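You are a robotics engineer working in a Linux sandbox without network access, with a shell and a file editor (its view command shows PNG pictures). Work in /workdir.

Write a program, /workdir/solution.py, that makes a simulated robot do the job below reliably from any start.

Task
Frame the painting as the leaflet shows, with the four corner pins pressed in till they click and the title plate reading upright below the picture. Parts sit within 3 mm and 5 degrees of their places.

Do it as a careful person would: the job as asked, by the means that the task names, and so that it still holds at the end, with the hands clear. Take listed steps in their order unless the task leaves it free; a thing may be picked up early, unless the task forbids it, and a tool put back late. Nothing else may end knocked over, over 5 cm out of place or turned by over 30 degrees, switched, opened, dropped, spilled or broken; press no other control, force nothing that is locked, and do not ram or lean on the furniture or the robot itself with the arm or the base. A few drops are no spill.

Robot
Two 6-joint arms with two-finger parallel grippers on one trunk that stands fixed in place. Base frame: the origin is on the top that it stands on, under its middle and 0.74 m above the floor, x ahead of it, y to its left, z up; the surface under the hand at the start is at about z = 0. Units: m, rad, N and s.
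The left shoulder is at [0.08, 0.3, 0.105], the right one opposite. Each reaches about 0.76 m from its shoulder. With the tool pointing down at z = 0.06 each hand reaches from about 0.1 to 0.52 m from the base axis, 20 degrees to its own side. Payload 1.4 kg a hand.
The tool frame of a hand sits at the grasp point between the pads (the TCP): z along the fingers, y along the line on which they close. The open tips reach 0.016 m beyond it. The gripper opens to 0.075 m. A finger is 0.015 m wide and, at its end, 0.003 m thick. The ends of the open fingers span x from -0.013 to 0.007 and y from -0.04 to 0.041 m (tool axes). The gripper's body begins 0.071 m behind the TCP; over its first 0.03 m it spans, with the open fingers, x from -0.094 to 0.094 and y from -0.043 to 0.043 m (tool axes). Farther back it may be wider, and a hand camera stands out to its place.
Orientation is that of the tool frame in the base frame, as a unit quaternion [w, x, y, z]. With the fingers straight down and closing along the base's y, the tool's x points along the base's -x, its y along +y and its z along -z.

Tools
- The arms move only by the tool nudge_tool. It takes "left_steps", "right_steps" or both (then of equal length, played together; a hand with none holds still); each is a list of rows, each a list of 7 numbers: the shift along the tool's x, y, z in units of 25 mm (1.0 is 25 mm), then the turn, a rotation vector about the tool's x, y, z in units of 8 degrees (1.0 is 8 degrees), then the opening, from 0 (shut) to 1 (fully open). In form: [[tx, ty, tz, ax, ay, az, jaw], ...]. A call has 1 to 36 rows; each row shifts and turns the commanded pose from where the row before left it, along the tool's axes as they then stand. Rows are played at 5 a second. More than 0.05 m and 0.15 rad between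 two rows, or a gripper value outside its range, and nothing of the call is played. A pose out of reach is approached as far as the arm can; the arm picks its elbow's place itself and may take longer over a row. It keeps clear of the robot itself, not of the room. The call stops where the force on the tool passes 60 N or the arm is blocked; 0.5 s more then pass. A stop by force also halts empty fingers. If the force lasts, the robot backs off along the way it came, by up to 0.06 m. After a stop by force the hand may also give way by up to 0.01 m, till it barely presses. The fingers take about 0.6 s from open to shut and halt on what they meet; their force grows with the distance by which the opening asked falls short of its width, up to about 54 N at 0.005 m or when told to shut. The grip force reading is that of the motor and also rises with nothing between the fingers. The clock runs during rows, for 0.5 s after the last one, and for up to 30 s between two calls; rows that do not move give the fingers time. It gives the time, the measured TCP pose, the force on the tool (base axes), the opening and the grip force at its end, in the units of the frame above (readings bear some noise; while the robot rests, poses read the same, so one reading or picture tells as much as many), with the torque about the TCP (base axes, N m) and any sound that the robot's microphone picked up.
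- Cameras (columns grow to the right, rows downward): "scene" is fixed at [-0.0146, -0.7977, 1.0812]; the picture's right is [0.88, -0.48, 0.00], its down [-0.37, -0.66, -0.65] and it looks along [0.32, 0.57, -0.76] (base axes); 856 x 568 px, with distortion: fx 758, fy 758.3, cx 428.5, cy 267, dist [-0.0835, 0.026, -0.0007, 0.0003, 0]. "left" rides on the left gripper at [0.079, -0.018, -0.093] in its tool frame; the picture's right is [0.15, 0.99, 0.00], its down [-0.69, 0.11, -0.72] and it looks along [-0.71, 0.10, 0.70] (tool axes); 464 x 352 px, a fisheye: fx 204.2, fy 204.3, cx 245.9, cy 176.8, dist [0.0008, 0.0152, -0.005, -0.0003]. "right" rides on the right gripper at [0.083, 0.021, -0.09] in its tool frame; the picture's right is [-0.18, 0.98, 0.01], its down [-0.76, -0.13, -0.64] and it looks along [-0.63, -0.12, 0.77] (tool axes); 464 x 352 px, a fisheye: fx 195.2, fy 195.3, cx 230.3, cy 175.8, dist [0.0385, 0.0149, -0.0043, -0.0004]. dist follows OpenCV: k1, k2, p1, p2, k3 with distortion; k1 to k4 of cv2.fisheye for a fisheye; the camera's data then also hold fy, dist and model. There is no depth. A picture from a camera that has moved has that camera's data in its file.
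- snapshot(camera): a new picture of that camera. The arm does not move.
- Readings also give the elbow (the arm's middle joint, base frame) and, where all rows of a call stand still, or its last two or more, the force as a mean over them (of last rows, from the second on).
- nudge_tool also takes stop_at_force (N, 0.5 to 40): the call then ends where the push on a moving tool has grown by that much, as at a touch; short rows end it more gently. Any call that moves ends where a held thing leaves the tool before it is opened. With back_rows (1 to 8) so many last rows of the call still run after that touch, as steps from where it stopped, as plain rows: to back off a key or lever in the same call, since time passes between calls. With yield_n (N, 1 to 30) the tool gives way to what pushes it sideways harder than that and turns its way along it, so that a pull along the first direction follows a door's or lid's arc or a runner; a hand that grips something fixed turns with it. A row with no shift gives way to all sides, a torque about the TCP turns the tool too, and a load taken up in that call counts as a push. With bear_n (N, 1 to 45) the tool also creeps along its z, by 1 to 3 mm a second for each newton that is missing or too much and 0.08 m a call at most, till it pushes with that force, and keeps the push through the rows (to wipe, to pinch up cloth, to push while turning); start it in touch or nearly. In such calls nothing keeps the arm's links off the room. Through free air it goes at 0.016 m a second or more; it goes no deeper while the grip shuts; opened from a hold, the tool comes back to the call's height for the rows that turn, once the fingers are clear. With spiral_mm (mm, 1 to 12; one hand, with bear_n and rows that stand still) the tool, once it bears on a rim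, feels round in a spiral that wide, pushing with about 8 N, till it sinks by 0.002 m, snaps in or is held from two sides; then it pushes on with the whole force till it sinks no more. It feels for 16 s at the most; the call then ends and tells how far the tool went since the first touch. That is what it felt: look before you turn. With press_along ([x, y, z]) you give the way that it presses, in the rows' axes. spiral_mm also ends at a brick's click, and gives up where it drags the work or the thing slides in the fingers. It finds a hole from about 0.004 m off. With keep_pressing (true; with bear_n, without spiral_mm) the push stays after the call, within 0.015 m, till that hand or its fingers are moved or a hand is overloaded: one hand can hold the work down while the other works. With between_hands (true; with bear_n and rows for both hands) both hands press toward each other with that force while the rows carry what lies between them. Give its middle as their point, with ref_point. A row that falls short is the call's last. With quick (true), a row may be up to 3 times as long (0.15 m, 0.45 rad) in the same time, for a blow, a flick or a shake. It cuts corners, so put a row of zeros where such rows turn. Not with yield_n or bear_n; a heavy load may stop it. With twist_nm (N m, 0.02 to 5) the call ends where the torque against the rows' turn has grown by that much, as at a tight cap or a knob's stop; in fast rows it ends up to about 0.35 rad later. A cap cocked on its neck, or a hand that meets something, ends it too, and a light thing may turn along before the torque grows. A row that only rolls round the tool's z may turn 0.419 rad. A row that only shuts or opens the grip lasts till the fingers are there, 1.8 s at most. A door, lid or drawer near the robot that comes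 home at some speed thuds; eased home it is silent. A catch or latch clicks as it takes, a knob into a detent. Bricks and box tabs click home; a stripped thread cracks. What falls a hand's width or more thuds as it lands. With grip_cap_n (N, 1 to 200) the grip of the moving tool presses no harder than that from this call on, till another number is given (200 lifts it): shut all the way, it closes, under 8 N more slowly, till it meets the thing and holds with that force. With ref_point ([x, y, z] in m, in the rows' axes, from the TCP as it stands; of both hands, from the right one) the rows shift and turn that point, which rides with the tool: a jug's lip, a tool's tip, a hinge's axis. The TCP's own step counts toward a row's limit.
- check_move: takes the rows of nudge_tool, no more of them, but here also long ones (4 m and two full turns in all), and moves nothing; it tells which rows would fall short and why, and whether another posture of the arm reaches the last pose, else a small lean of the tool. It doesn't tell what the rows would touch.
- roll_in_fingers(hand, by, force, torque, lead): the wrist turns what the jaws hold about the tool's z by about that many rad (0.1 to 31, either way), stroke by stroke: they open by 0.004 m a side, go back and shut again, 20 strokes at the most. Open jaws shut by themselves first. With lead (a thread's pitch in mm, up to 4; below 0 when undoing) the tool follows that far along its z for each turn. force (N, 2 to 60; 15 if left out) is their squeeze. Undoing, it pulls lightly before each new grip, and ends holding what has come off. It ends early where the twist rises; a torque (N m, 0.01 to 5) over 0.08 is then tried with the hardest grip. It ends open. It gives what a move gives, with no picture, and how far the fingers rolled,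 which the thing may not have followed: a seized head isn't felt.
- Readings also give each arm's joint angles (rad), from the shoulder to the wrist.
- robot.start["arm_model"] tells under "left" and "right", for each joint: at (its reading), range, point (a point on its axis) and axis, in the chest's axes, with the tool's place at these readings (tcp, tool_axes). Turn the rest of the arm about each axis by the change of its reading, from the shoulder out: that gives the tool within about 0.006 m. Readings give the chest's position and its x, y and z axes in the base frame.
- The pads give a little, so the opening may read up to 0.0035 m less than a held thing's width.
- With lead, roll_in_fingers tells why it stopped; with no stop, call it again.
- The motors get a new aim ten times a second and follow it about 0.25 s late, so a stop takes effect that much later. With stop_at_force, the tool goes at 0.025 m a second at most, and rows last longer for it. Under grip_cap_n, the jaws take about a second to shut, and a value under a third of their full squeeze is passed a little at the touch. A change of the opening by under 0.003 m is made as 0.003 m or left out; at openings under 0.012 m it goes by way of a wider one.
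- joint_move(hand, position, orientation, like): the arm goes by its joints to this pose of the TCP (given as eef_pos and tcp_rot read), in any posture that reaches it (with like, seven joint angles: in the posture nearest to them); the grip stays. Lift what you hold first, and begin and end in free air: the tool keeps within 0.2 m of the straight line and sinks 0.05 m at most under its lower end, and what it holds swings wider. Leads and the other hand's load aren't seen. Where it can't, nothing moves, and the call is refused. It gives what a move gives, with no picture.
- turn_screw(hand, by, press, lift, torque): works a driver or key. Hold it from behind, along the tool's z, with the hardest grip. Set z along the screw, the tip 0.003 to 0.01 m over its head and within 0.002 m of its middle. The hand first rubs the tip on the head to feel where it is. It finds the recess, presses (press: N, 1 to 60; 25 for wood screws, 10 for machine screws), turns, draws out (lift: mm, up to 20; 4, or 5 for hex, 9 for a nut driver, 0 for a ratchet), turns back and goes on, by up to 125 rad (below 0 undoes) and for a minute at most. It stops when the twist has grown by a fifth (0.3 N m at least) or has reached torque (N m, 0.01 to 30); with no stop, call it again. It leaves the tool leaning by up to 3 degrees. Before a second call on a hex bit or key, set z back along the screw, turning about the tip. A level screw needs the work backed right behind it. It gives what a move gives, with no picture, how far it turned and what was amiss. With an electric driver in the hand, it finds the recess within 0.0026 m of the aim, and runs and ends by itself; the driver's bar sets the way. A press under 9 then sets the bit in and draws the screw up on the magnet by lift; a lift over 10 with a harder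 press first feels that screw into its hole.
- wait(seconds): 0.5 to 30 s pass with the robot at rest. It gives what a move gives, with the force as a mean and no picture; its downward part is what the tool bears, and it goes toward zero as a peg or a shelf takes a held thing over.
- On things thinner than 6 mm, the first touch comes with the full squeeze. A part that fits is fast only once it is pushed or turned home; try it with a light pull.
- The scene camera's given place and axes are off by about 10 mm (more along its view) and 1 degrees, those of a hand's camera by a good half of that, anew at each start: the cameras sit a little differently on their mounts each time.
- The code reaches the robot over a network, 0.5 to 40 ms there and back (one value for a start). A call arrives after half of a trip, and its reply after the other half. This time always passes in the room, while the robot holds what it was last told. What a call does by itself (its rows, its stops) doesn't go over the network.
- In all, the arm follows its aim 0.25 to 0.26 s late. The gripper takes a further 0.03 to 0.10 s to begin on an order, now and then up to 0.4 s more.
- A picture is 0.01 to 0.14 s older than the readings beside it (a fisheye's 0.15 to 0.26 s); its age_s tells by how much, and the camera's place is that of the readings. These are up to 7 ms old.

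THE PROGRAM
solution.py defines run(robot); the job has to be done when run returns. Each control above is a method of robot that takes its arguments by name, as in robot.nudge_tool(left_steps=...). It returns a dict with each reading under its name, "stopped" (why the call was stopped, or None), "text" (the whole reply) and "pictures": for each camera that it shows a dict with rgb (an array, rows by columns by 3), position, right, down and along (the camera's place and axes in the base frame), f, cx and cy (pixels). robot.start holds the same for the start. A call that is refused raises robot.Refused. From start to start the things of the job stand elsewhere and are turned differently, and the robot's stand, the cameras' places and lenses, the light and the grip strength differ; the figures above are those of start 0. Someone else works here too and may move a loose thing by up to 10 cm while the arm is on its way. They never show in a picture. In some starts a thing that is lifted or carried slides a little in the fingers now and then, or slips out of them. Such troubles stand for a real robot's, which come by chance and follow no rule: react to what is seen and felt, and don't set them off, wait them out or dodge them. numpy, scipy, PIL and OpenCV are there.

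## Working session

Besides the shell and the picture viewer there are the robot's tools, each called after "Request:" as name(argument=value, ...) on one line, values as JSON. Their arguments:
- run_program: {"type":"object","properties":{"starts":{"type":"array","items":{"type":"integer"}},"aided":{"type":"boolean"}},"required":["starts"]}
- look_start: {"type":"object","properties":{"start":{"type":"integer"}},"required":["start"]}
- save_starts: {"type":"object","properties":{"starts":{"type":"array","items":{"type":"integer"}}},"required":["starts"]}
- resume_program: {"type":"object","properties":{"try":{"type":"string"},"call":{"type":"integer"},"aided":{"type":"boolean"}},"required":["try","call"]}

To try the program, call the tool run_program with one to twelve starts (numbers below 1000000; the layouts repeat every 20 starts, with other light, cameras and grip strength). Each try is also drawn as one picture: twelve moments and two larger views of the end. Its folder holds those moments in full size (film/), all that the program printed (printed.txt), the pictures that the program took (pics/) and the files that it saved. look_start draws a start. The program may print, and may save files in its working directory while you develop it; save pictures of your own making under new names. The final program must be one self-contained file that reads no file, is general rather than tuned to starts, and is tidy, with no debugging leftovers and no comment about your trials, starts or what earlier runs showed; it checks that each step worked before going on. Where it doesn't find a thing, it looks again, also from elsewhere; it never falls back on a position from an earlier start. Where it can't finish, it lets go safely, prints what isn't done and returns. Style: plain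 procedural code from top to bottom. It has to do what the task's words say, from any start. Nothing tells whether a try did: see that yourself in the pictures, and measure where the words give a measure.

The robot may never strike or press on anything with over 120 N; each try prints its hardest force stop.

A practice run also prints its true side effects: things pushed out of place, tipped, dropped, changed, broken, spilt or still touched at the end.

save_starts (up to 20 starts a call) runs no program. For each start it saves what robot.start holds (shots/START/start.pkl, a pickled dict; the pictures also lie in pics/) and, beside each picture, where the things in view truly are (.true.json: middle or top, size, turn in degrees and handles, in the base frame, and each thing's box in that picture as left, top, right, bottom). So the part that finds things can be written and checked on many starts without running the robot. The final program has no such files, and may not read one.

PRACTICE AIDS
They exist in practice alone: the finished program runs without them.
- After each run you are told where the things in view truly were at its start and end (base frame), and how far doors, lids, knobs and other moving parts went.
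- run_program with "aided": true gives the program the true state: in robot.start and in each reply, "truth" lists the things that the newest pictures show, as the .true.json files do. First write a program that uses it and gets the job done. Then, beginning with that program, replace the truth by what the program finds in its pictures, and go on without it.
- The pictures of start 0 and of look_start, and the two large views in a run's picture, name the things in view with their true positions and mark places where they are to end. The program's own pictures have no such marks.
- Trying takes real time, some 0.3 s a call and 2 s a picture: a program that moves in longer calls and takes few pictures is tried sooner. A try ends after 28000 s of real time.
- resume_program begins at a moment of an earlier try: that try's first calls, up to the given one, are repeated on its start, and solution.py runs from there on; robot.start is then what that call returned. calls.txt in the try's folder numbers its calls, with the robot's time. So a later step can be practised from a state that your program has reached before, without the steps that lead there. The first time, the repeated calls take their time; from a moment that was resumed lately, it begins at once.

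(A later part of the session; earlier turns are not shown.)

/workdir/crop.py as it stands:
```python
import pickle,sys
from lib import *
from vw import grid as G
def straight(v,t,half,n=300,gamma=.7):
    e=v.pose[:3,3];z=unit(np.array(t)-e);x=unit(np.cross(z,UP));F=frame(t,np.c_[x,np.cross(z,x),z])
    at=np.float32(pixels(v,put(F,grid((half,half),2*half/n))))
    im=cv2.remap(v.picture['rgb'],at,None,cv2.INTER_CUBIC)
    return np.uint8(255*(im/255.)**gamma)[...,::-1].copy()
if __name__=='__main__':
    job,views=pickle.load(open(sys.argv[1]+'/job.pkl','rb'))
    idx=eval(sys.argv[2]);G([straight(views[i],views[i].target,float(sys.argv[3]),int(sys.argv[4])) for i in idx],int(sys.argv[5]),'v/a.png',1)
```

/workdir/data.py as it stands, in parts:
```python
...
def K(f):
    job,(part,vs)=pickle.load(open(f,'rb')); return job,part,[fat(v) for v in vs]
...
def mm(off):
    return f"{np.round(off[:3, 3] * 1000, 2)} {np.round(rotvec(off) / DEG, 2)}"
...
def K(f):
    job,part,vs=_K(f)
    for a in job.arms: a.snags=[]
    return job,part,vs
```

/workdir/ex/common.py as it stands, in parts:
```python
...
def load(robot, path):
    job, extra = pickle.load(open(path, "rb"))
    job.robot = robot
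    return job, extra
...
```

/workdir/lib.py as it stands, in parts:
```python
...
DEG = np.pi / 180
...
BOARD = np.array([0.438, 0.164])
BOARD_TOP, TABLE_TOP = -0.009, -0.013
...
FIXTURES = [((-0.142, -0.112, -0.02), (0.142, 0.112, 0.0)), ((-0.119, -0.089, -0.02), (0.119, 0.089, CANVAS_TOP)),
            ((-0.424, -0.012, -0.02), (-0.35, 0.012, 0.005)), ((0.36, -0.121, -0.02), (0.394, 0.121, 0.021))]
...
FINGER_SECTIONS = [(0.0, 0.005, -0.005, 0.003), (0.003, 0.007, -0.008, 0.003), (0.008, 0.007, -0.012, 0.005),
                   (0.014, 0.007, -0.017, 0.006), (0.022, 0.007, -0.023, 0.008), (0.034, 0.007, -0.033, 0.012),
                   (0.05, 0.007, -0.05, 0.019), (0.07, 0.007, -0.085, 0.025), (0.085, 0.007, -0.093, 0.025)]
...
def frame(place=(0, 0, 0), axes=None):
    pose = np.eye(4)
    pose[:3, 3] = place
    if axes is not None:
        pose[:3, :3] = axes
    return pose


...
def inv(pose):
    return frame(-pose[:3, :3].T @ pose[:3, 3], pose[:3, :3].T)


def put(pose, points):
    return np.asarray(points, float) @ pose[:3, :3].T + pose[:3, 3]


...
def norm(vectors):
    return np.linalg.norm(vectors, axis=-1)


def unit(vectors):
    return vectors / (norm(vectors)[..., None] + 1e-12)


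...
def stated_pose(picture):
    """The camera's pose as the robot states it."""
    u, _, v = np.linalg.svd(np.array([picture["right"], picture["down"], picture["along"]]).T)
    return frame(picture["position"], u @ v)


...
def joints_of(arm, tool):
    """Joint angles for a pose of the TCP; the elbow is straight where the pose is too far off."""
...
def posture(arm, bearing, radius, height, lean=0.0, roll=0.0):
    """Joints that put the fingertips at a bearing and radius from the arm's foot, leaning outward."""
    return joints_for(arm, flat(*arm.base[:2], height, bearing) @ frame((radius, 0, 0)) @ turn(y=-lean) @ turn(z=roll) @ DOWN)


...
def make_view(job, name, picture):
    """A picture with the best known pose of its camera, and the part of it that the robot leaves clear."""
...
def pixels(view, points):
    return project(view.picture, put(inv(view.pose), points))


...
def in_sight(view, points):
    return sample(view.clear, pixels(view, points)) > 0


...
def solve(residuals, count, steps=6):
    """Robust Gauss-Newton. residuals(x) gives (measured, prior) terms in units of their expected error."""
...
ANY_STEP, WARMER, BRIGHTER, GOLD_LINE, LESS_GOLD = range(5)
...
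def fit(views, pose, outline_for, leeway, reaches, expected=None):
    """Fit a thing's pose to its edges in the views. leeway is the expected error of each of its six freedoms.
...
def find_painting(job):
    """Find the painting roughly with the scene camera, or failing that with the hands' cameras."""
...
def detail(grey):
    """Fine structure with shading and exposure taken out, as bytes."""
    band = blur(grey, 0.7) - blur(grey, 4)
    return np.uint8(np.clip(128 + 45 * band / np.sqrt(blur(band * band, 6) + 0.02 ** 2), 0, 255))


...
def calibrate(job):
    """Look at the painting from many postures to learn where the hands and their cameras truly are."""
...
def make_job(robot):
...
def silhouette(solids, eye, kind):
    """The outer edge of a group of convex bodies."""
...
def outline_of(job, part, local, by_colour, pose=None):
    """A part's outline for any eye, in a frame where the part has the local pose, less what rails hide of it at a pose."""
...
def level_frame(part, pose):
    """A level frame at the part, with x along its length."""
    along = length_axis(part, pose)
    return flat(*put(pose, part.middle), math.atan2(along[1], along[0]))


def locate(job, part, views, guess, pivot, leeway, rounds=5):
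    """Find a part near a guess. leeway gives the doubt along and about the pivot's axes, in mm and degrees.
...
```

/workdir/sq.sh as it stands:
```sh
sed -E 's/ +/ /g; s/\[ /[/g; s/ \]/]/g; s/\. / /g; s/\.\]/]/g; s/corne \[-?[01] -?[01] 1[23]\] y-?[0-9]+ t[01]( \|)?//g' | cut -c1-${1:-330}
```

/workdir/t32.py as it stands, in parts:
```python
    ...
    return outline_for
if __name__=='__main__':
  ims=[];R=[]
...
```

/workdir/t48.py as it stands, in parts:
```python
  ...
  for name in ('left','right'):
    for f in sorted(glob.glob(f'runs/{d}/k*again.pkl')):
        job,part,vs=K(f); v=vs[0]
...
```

View /workdir/v/a.png

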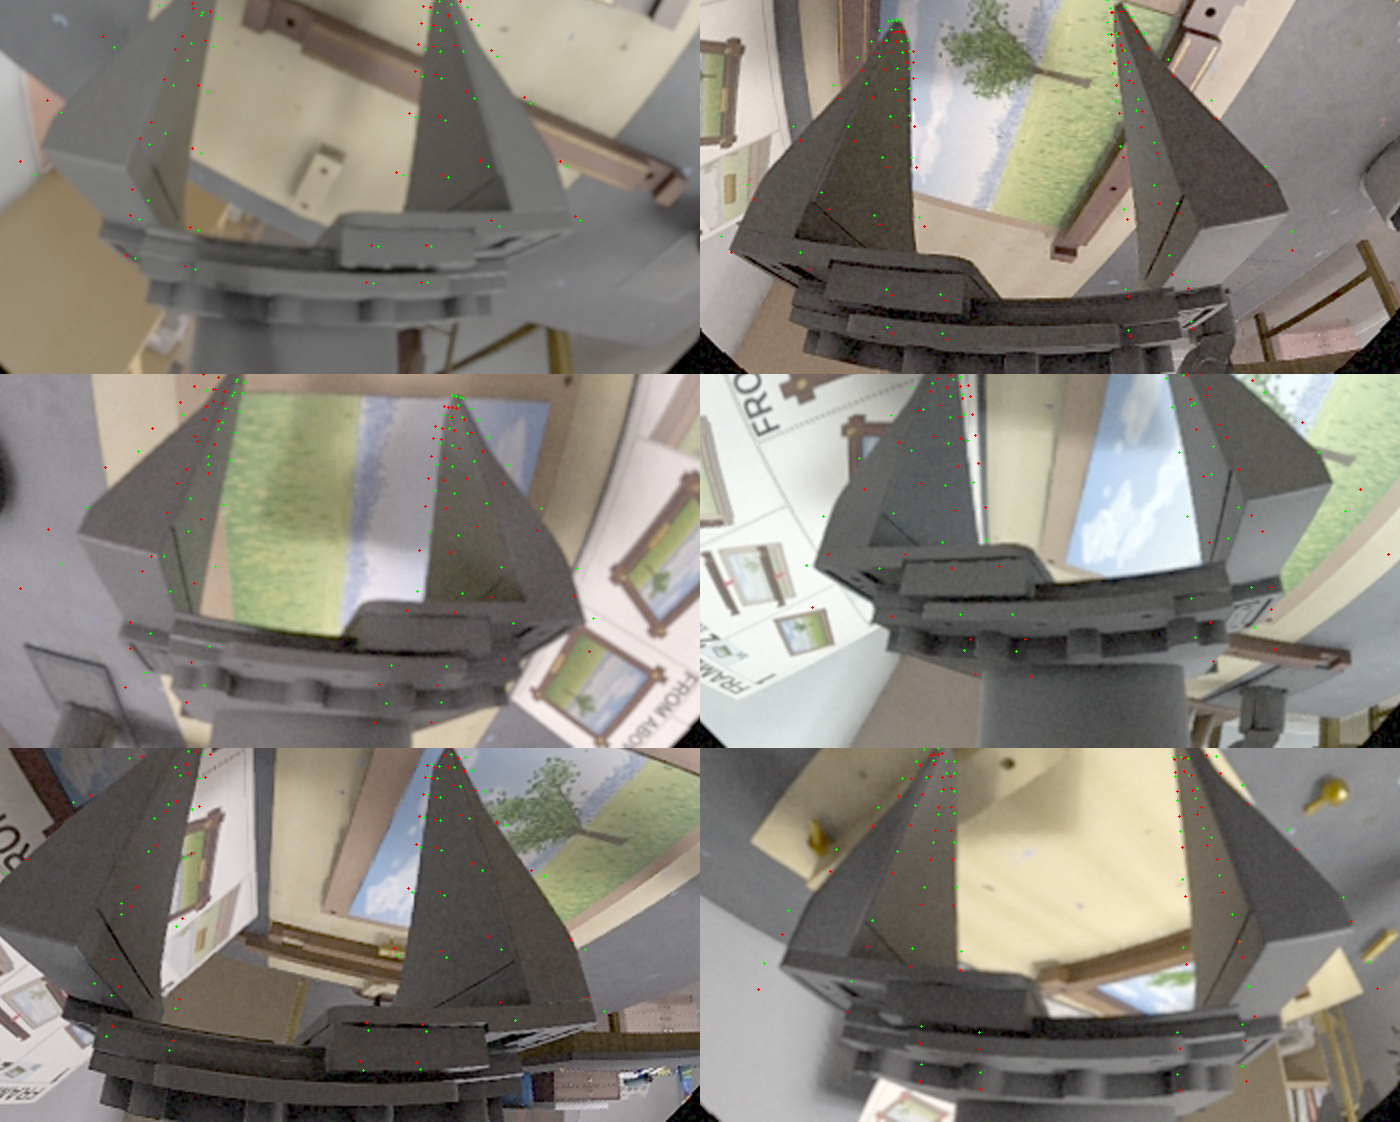

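```bash
cd /workdir && cat > t49.py <<'E'
from data import *
import sys
for d in sys.argv[1:]:
  last=None; out=[]
  for f in sorted(glob.glob(f'runs/{d}/k*again.pkl')):
    job,part,vs=K(f); v=vs[0]
    if part.kind!='pin': last=None; continue
    g=part.pose
    p,s=locate(job,part,[v],g,level_frame(part,g),(2,5,1,.1,1,5),8)
    if s<.8: last=None; continue
    c=put(p,part.middle); way=unit(c-v.pose[:3,3]); x=unit(np.cross(way,[.3,.5,.1])); piv=frame(c,np.c_[x,np.cross(way,x),way])
    q,_=fit([v],piv,outline_of(job,part,inv(piv)@p,False),np.r_[.002,.002,.02,.02,.02,.05],(1.5,1.5,1.5))
    tri=''
    if last is not None and last[0].arm.name==v.arm.name and norm(last[1]-c)<.012:
        A=[np.eye(3)-np.outer(w,w) for w in (way,last[2])]
        X=np.linalg.solve(A[0]+A[1],A[0]@c+A[1]@last[1]); tri=f"tri {(X-c)[2]*1000:.1f} ({np.degrees(np.arccos(way@last[2])):.0f})"
    out.append(f"{v.arm.name[0]}{c[:2].round(2)} size {(q[2,3]-c[2])*1000:.1f} {tri}")
    last=v,c,way
  print(d,round(job.board[2,3],4),' | '.join(out[:14]))
E
python3 t49.py 051_start40 051_start39 051_start23 049_start24 049_start33
```

```text
051_start40 0.0161 r[ 0.56 -0.36] size 0.7  | r[ 0.56 -0.36] size -0.9 tri -18.7 (9) | r[ 0.57 -0.35] size -2.1  | r[ 0.57 -0.35] size -3.5 tri -5.9 (32) | r[ 0.57 -0.35] size -4.4 tri -1.4 (33) | r[ 0.32 -0.39] size 0.3  | r[ 0.33 -0.38] size -5.0 tri -3.2 (25) | r[ 0.33 -0.38] size 1.1 tri 2.6 (29) | r[ 0.33 -0.38] size -1.3 tri -1.0 (65) | r[ 0.48 -0.38] size 1.0  | r[ 0.48 -0.38] size -2.7 tri -5.2 (21) | r[ 0.48 -0.38] size -2.7 tri -7.5 (24) | r[ 0.48 -0.38] size -6.9 tri 2.0 (26) | r[ 0.48 -0.38] size -1.3 tri 2.7 (35)
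051_start39 0.008 r[ 0.41 -0.21] size 1.1  | r[ 0.41 -0.21] size -5.1 tri -1.3 (26) | r[ 0.16 -0.53] size 3.8  | r[ 0.16 -0.53] size 2.6 tri 0.4 (50) | r[ 0.35 -0.24] size 0.6  | r[ 0.21 -0.54] size 2.3  | r[ 0.21 -0.54] size -9.0 tri 0.5 (23) | r[ 0.3  -0.28] size -1.6  | r[ 0.3  -0.28] size 0.0 tri -0.3 (56) | r[ 0.19 -0.48] size -5.2  | r[ 0.19 -0.48] size -1.9 tri -2.7 (22) | r[ 0.18 -0.53] size 8.9  | r[ 0.18 -0.53] size 2.0 tri 6.8 (12)
051_start23 0.0102 r[ 0.3  -0.41] size 5.7  | r[ 0.23 -0.24] size -2.9  | r[ 0.23 -0.24] size -6.1 tri -4.4 (9) | l[ 0.25 -0.19] size 3.2  | r[ 0.23 -0.28] size -3.9  | r[ 0.23 -0.28] size -2.7 tri -4.0 (22) | r[ 0.31 -0.18] size -3.6  | r[ 0.22 -0.05] size -7.8  | l[ 0.22 -0.05] size 0.5  | r[ 0.46 -0.03] size 4.5 
049_start24 0.0114 r[ 0.23 -0.33] size 2.2  | r[ 0.23 -0.33] size 1.5 tri -6.4 (10) | r[ 0.45 -0.31] size -2.7  | r[ 0.37 -0.33] size -2.5  | r[ 0.37 -0.33] size -1.5 tri -0.9 (29) | r[ 0.28 -0.14] size -1.1  | r[ 0.46 -0.3 ] size 0.5  | r[ 0.28 -0.19] size -3.0  | r[ 0.28 -0.2 ] size 0.5  | r[ 0.23 -0.16] size 0.3  | r[ 0.27 -0.15] size 5.4  | r[ 0.23 -0.1 ] size 0.1 
049_start33 0.0049 r[ 0.22 -0.37] size 5.8  | r[ 0.22 -0.34] size 2.0  | r[ 0.27 -0.43] size -6.8  | r[ 0.27 -0.44] size -2.7 tri 4.0 (32) | r[ 0.22 -0.48] size -0.2  | r[ 0.22 -0.48] size -5.1 tri -8.4 (12) | r[ 0.51 -0.41] size 2.4  | r[ 0.51 -0.41] size 0.5 tri -0.1 (58) | r[ 0.17 -0.08] size -0.8  | l[ 0.17 -0.08] size 0.5  | r[ 0.45 -0.34] size 0.7  | r[ 0.22 -0.35] size 2.2  | r[ 0.22 -0.34] size 1.5 tri -18.6 (5) | r[ 0.22 -0.34] size 0.8 
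```

```bash
cd /workdir && cat > t50.py <<'E'
from data import *
import sys
rows=[]
for f in sys.argv[1:]:
    job,part,vs=K(f); v=vs[0]
    im=np.uint8(255*(v.picture['rgb']/255.)**.6)[...,::-1].copy(); im=cv2.resize(im,None,fx=1.5,fy=1.5,interpolation=cv2.INTER_CUBIC)
    P=[]
    for lo,hi in [(np.r_[-BOARD,0],np.r_[BOARD,BOARD_TOP])]+FIXTURES[2:]:
        c=[(lo[0],lo[1]),(hi[0],lo[1]),(hi[0],hi[1]),(lo[0],hi[1])]
        for a,b in zip(c,c[1:]+c[:1]): P.append(put(job.board,np.linspace(np.r_[a,hi[2]],np.r_[b,hi[2]],30)*job.scale))
    for p in job.parts:
        if p.pose is not None: P.append(outline_of(job,p,p.pose,False)(v.pose[:3,3])[::2,:3])
    P=np.vstack(P)
    for q in pixels(v,P)[in_sight(v,P)]: cv2.circle(im,np.int32(np.round((q+.5)*1.5-.5)),1,(0,255,0),-1)
    cv2.putText(im,f[-22:-4],(5,15),0,.5,(0,0,255),1); rows.append(im[:420])
cv2.imwrite('v/a.png',np.vstack([np.hstack((rows[i:i+2]+[rows[0]*0])[:2]) for i in range(0,len(rows),2)]))
E
python3 - <<'E'
from data import *
for f in sorted(glob.glob('runs/051_start40/k*again.pkl')):
    job,part,vs=K(f)
    if part.kind=='pin': print(f[-14:-10],part.pose[:2,3].round(2),end=' ')
E
```

```text
k059 [ 0.56 -0.36] k060 [ 0.56 -0.36] k061 [ 0.56 -0.36] k062 [ 0.56 -0.35] k063 [ 0.56 -0.35] k064 [ 0.57 -0.35] k065 [ 0.33 -0.39] k066 [ 0.33 -0.39] k067 [ 0.33 -0.39] k068 [ 0.33 -0.38] k069 [ 0.33 -0.38] k070 [ 0.34 -0.38] k071 [ 0.48 -0.38] k072 [ 0.48 -0.38] k073 [ 0.48 -0.37] k074 [ 0.47 -0.38] k075 [ 0.47 -0.38] k076 [ 0.48 -0.38] k077 [ 0.6  -0.21] k078 [ 0.6  -0.21] k079 [ 0.48 -0.38] k080 [ 0.47 -0.39] k081 [ 0.47 -0.38] k082 [ 0.48 -0.38] k083 [ 0.48 -0.38] k084 [ 0.47 -0.38] k085 [ 0.57 -0.35] k086 [ 0.57 -0.35] k087 [ 0.57 -0.35] k088 [ 0.58 -0.35] k089 [ 0.58 -0.35] k090 [ 0.59 -0.35] k091 [ 0.61 -0.21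] k092 [ 0.68 -0.2 ] k093 [ 0.68 -0.2 ] k094 [ 0.69 -0.21] k095 [ 0.69 -0.21] k096 [ 0.34 -0.38] k097 [ 0.35 -0.39] k098 [ 0.35 -0.38] k099 [ 0.34 -0.39] k108 [ 0.48 -0.38] k109 [ 0.47 -0.39] k110 [ 0.47 -0.38] k111 [ 0.47 -0.39] k113 [ 0.21 -0.03] k114 [ 0.21 -0.03] k118 [ 0.6  -0.34] k119 [ 0.6  -0.34] k120 [ 0.59 -0.32] k121 [ 0.59 -0.33] k122 [ 0.59 -0.35] k123 [ 0.6  -0.31] k124 [ 0.58 -0.31] k125 [ 0.58 -0.31] k126 [ 0.6  -0.33] k127 [ 0.58 -0.33] k128 [ 0.58 -0.33] k129 [ 0.59 -0.33] k130 [ 0.59 -0.33] k131 [ 0.6  -0.32] k132 [ 0.6  -0.32] k133 [ 0.6  -0.31] k134 [ 0.6  -0.31] k135 [ 0.61 -0.3 ] k136 [0.48 0.38] 
```

```bash
cd /workdir && python3 t50.py runs/051_start40/k0{65,66,71,72}_again.pkl; sed -n '/call 955/,/call 1204/p' runs/051_start40/out.txt | grep -v "view\|dip\|T paint" | bash sq.sh 150 | head -44
```

```text
=== MARK set_pin call 955 t 2298.3 real 1880 cpu 520
plan corner pin [0.435 0.054 -0.005] (5.4, False)
take corner pin right score 0.91 [0.62 0.86 0.25] [0.02 0.11 0.15] cost 5.4 [0.13 -0.09 -0.99]
 opening 0.0 0.0154 [1.6 -2.07 4.13] [0.54 0.8 0.14]
plan corner pin [0.437 0.053 -0.005] (5.4, False)
take corner pin right score 0.91 [0.08 -0.89 0.15] [0.05 0.05 0.32] cost 5.4 [0.12 -0.1 -0.99]
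 opening 0.0144 0.0154 [-1.47 1.25 -1.58] [-0.33 0.18 -0.33]
 in hand 0.63 [1.42 0.24 0.62] [0.01 -0.25 0.01] 0.0144
plan corner pin [0.071 -0.196 -0.005] (4.1, True)
take corner pin left score 0.85 [0.37 -0.4 0.17] [-0.86 -0.08 -1.19] cost 4.1 [0.29 -0.51 -0.81]
 opening 0.0144 0.0154 [0.96 -0.04 -0.33] [0.05 -0.11 0.08]
 in hand 0.78 [-0.05 -0.07 0.16] [0 0.34 0.03] 0.0144
 T paint [-3 -4 -6]  corne [1 -1 24] y-12 t8
 press left 0.87 [0.56 -1.41 9.25] [5.33 2.07 0] [0.26 0.01 -0.97] 0.0144[-1 0 -1] 2[-2 0 -4] 6[-2 1 -6] 12[-3 1 -9] 15[-2 4 -12] 10 ! 1056 {'heard': 
[-3 4 -15] 16 T paint [1 1 -2] corne [-2 1 12] y20 t0 | corne [0 2 11] y-12 t0
=== MARK set_pin call 1060 t 2513.3 real 2069 cpu 543
plan corner pin [0.395 0.182 -0.005] None
 poke right [0.15 0.48 -0.87] [-0.26 -0.83 -0.5] [-0.9 -1.1 -0.6] [7.69 -0.79 0.23]
plan corner pin [0.379 0.175 -0.005] (5.8, False)
take corner pin right score 0.9 [0.74 -1.43 0.59] [-0.62 0.14 -1.21] cost 5.8 [0.45 0.06 -0.89]
 opening 0.0044 0.0154 [0.4 0.19 -0.77] [0.07 0.41 -0.01]
plan corner pin [0.381 0.186 -0.004] None
 poke right [0.02 0.5 -0.87] [-0.03 -0.87 -0.5] [-0.2 -0.3 1.1] [7.7 -0.74 0.11]
 not at its place corner pin 0.22
plan corner pin [0.363 0.184 -0.005] None
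 poke right [0.56 0.35 -0.75] [0.83 -0.26 0.5] [-0.2 -0.1 -0.3] [7.59 2 -0.64]
 not at its place corner pin 0.34
plan corner pin [0.365 0.163 -0.005] (9.8, False)
take corner pin right score 0.92 [4.14 0.82 -1.87] [0.61 -0 0.45] cost 9.8 [0.26 -0.53 -0.81]
 opening 0.01 0.0335 [-0.63 -1.93 -2.45] [0.42 0.32 -0.57]
 not at its place corner pin 0.22
 not at its place corner pin 0.24
plan corner pin [0.387 0.163 -0.005] (5.8, False)
take corner pin right score 0.89 [0.62 0.99 -0.1] [0.69 -0.04 1.35] cost 5.8 [0.41 0.19 -0.89]
 opening 0.0 0.0154 [1 1.14 0.99] [-0.28 0.57 -0.3]
plan corner pin [0.38 0.171 -0.005] (5.7, False)
take corner pin right score 0.9 [2.36 -0.75 0.33] [1.28 -0.07 2.52] cost 5.7 [0.42 0.17 -0.89]
 opening 0.0 0.0154 [1.49 1.16 0.51] [-0.46 0.23 0.07]
plan corner pin [0.372 0.182 -0.004] (6.0, False)
take corner pin right score 0.87 [1.66 0.02 0.66] [0.03 0.04 0.04] cost 6.0 [0.5 0.31 -0.81]
 opening 0.004 0.0154 [0.64 0.93 -0.1] [-0.12 0.39 0.25]
plan corner pin [0.366 0.189 -0.004] (6.0, False)
take corner pin right score 0.86 [1.21 1.69 0.52] [1.4 0.1 1.93] cost 6.0 [0.49 0.31 -0.81]
 opening 0.0044 0.0154 [0.1 -0.69 0.27] [-0.13 0.11 -0.06]
```

View /workdir/v/a.png

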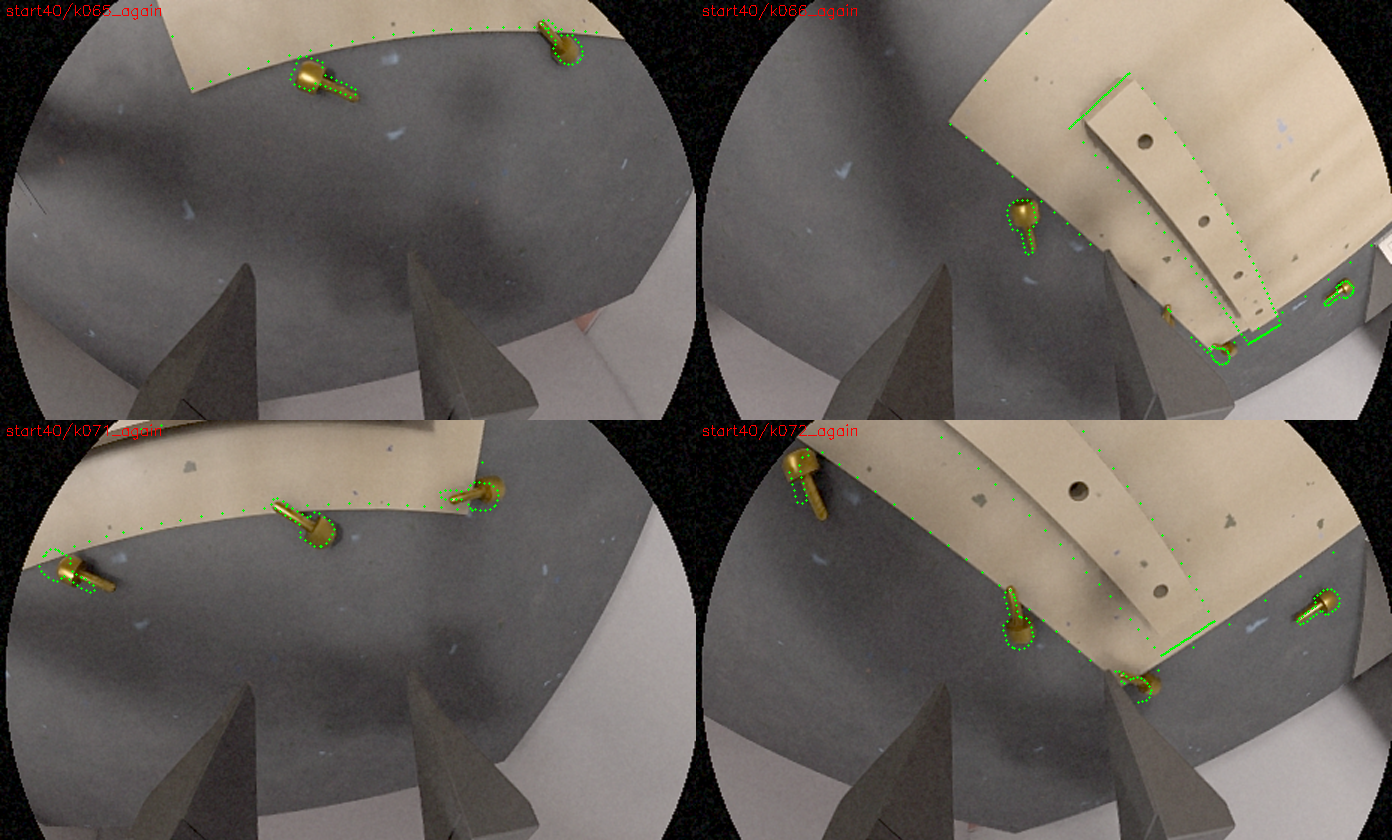

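```bash
cd /workdir && cat > t51.py <<'E'
from data import *
import sys
def finger_outline(opening):
    def outline_for(eye):
        rows=[]
        for side in (-1,1):
            solid=np.array([(x,side*(opening/2+y),-back) for back,near,far,thick in FINGER_SECTIONS[:6] for x in (near,far) for y in (0,thick)])
            r=silhouette([solid],eye,ANY_STEP); rows.append(r[r[:,2]>-.022])
        return np.vstack(rows)
    return outline_for
if __name__=='__main__':
  ims=[]
  for d in sys.argv[1:]:
    V=dict(left=[],right=[])
    for f in sorted(glob.glob(f'runs/{d}/k*again.pkl')+glob.glob(f'runs/{d}/k*rail.pkl')):
        job,part,vs=K(f)
        for v in vs:
            if v.arm.opening>.074 and len(V[v.arm.name])<8: V[v.arm.name].append(v)
        if min(map(len,V.values()))==8: break
    for name,vs in V.items():
        for v in vs: v.pose=v.arm.mount; v.clear[:]=1
        p,s=fit(vs,frame(),finger_outline(.075),np.r_[[.004]*3,[1e-4]*3],(4,3,2,1.5))
        print(d,name,mm(p),round(s,2))
        v=vs[0]; g=np.median([w.picture['rgb'] for w in vs],axis=0); o=finger_outline(.075)(v.pose[:3,3])[:,:3]
        for side in (-1,1):
            u=pixels(v,np.array([0,side*.039,-.008])); k=6; c=np.array([110,110])
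            im=cv2.warpAffine(np.uint8(g),np.array([[k,0,c[0]-k*u[0]],[0,k,c[1]-k*u[1]]]),(220,220),flags=cv2.INTER_CUBIC)[...,::-1].copy()
            for P,col in ((o,(0,0,255)),(put(p,o),(0,255,0))):
                for q in pixels(v,P): cv2.circle(im,np.int32(np.round((q-u)*k+c)),1,col,-1)
            ims.append(im)
  ims=ims[:12]; cv2.imwrite('v/a.png',np.vstack([np.hstack(ims[i:i+4]) for i in range(0,len(ims),4)]))
E
python3 t51.py 051_start40 051_start39 051_start35 051_start23 049_start22 049_start24 049_start25 049_start33
```

```text
051_start40 left [ 0.19 -1.15 -4.15] [-0. -0.  0.] 0.58
051_start40 right [-0.49  1.64 -4.09] [-0. -0.  0.] 0.58
051_start39 left [-1.    0.02 -2.13] [-0. -0.  0.] 0.65
051_start39 right [-0.22  0.26 -1.49] [ 0. -0.  0.] 0.6
051_start35 left [-0.48 -0.29 -3.1 ] [-0. -0.  0.] 0.64
051_start35 right [-1.97  0.63 -1.1 ] [ 0. -0. -0.] 0.63
051_start23 left [-2.45 -0.14 -0.47] [-0.  0.  0.] 0.7
051_start23 right [-1.83 -0.13 -2.01] [ 0.  0. -0.] 0.61
049_start22 left [-1.14 -0.45 -0.78] [-0. -0.  0.] 0.71
049_start22 right [-0.87  0.06 -1.05] [ 0. -0. -0.] 0.64
049_start24 left [-1.96 -0.18 -1.55] [-0.  0.  0.] 0.66
049_start24 right [-0.18  0.3  -2.78] [ 0.  0. -0.] 0.64
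049_start25 left [-1.28 -0.23 -2.79] [ 0.  0. -0.] 0.67
049_start25 right [-0.94  0.47 -2.46] [-0. -0.  0.] 0.56
049_start33 left [-1.07  0.09 -0.58] [-0.  0.  0.] 0.7
049_start33 right [-1.52 -0.11 -1.48] [ 0. -0. -0.] 0.68
```

View /workdir/v/a.png

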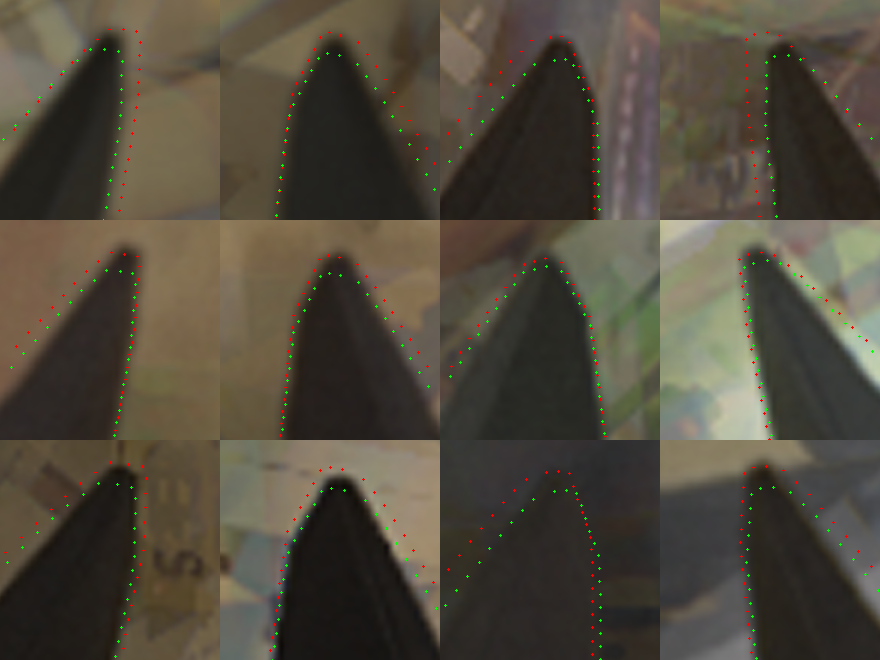

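```bash
cd /workdir && ls runs/051_start40/pics | head -8; cat runs/051_start40/pics/$(ls runs/051_start40/pics | grep left.json | sed -n 2p); ls shots | tr '\n' ' '; cat > cal.py <<'E'
from data import *
import json,lib,os
from PIL import Image
def replay(d):
    n=int(d.split('start')[1]); start=pickle.load(open(f'shots/{n}/start.pkl','rb'))
    P=dict(left=[],right=[],scene=[])
    for f in sorted(glob.glob(f'runs/{d}/pics/*.png'),key=lambda f:int(os.path.basename(f).split('_')[0])):
        k,name=os.path.basename(f)[:-4].split('_')
        if int(k)==0 or len(P[name])>=10: continue
        p=dict(start['pictures'][name]); j=json.load(open(f[:-4]+'.json')) if os.path.exists(f[:-4]+'.json') else {}
        p.update({k:v for k,v in j.items() if k in ('position','right','down','along')}); p['rgb']=np.array(Image.open(f).convert('RGB')); P[name].append(p)
    job=make_job(SimpleNamespace(start=start))
    def look(job,name):
        p=P[name].pop(0)
        for arm in job.arms:
            if arm.name==name: arm.joints=joints_of(arm,stated_pose(p)@inv(arm.stated_mount))
            elif name!='scene': arm.joints=posture(arm,arm.side*25*DEG,.27,.16,.25)
        return make_view(job,name,p)
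    lib.look=look; lib.park=lib.travel=lambda *a:None; lib.study_postures=lambda *a:range(10)
    find_painting(job)
    return job
E
cat > t52.py <<'E'
from cal import *
from t51 import finger_outline
for d in sys.argv[1:]:
    job=replay(d); views=calibrate(job)
    print(d,len(views),round(job.scale,4),job.painting[:3,3],np.sqrt((job.misfit**2).mean(0)).round(1),[getattr(v,'agree',0) for v in views])
    for arm in job.arms:
        vs=[SimpleNamespace(**vars(v)) for v in views if v.arm is arm]
        for v in vs: v.pose=arm.mount; v.clear=v.clear*0+1
        p,s=fit(vs,frame(),finger_outline(.075),np.r_[[.004]*3,[1e-4]*3],(4,3,2,1.5))
        print('   ',arm.name,len(vs),(p[:3,3]*1000).round(1),round(s,2),(arm.offset/DEG).round(1))
    if d==sys.argv[1]: cv2.imwrite('v/a.png',detail(job.canvas)[::-1]); print(job.misfit.round(1).T)
E
python3 t52.py 051_start40 051_start39 051_start35 | sed 's/np.int64//g'
```

```text
000_left.json
000_left.png
000_right.json
000_right.png
000_scene.json
000_scene.png
001_scene.json
001_scene.png
{"position": [0.3671, 0.3635, 0.2241], "right": [0.9968, 0.0711, 0.0346], "down": [-0.0115, -0.3026, 0.953], "along": [0.0781, -0.9505, -0.3009], "f": 200.6, "cx": 232.7, "cy": 170.4, "fy": 200.7, "dist": [0.0557, 0.0179, -0.0084, -0.0005], "model": "fisheye", "age_s": 0.207}0 1 10 1000 1019 11 12 13 14 15 16 17 18 19 2 20 21 22 23 25 26 28 29 3 30 31 32 33 34 35 36 38 39 4 40 5 6 7 8 9 051_start40 13 0.948 [0.403 0.047 0.016] [0.9 1.  0.8 1.  0.6 0.8] [(298), (365), (382), (357), (374), (319), (386), (390), (378), (402), (354), (359), (365)]
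    left 6 [ 0.2 -1.4 -4.3] 0.55 [ 0.1  0.5  0.2 -0.9  0.  -1.5]
    right 7 [-1.2  1.4 -2.8] 0.63 [ 0.2 -0.3  0.1  0.3 -1.  -1.1]
[[ 0.5 -0.6  0.2 -0.6 -0.3  0.7  0.   0.3  0.2 -2.9 -0.8  1.1  0.1]
 [-0.8  2.  -0.1  0.3  0.3 -1.4  2.1  0.1 -0.1 -0.5 -0.4 -0.5  1.1]
 [-0.4 -0.1  0.5  0.1 -1.1  0.7 -0.7 -0.7  0.8  1.1 -1.3 -0.1  1.4]
 [-2.5  0.9  0.8 -0.4  0.3 -1.7 -0.7  0.3  0.1 -0.9  0.7 -0.2  1.2]
 [ 0.1  0.3 -0.9  0.5 -0.9  0.4 -0.5  0.   0.5  0.4  0.6 -0.7 -0.2]
 [-0.4 -0.6  0.8  0.6  0.8 -1.8 -1.   0.   0.1  1.3  0.1 -0.2 -0. ]]
051_start39 17 1.0007 [ 0.31  -0.033  0.008] [0.5 0.6 0.4 0.4 0.7 0.5] [(317), (365), (347), (365), (382), (395), (372), (384), (388), (385), (339), (389), (364), (390), (361), (378), (382)]
    left 9 [-0.8 -0.2 -1.6] 0.66 [-0.  -0.  -0.1  2.1 -0.   3.1]
    right 8 [-0.7 -0.1 -2.2] 0.62 [ 0.3 -0.1 -0.3  1.  -1.6  0.3]
051_start35 14 0.9619 [0.413 0.297 0.011] [0.4 0.5 0.6 0.6 0.6 0.5] [(233), (375), (426), (413), (428), (424), (350), (417), (395), (312), (399), (309), (310), (275)]
    left 9 [-1.2 -0.6 -3.4] 0.72 [ 0.   0.5 -0.1  3.5 -0.5 -0.5]
    right 5 [-2.6  0.3  0.1] 0.65 [ 0.3 -0.1 -0.1  1.8 -1.   1.3]
```

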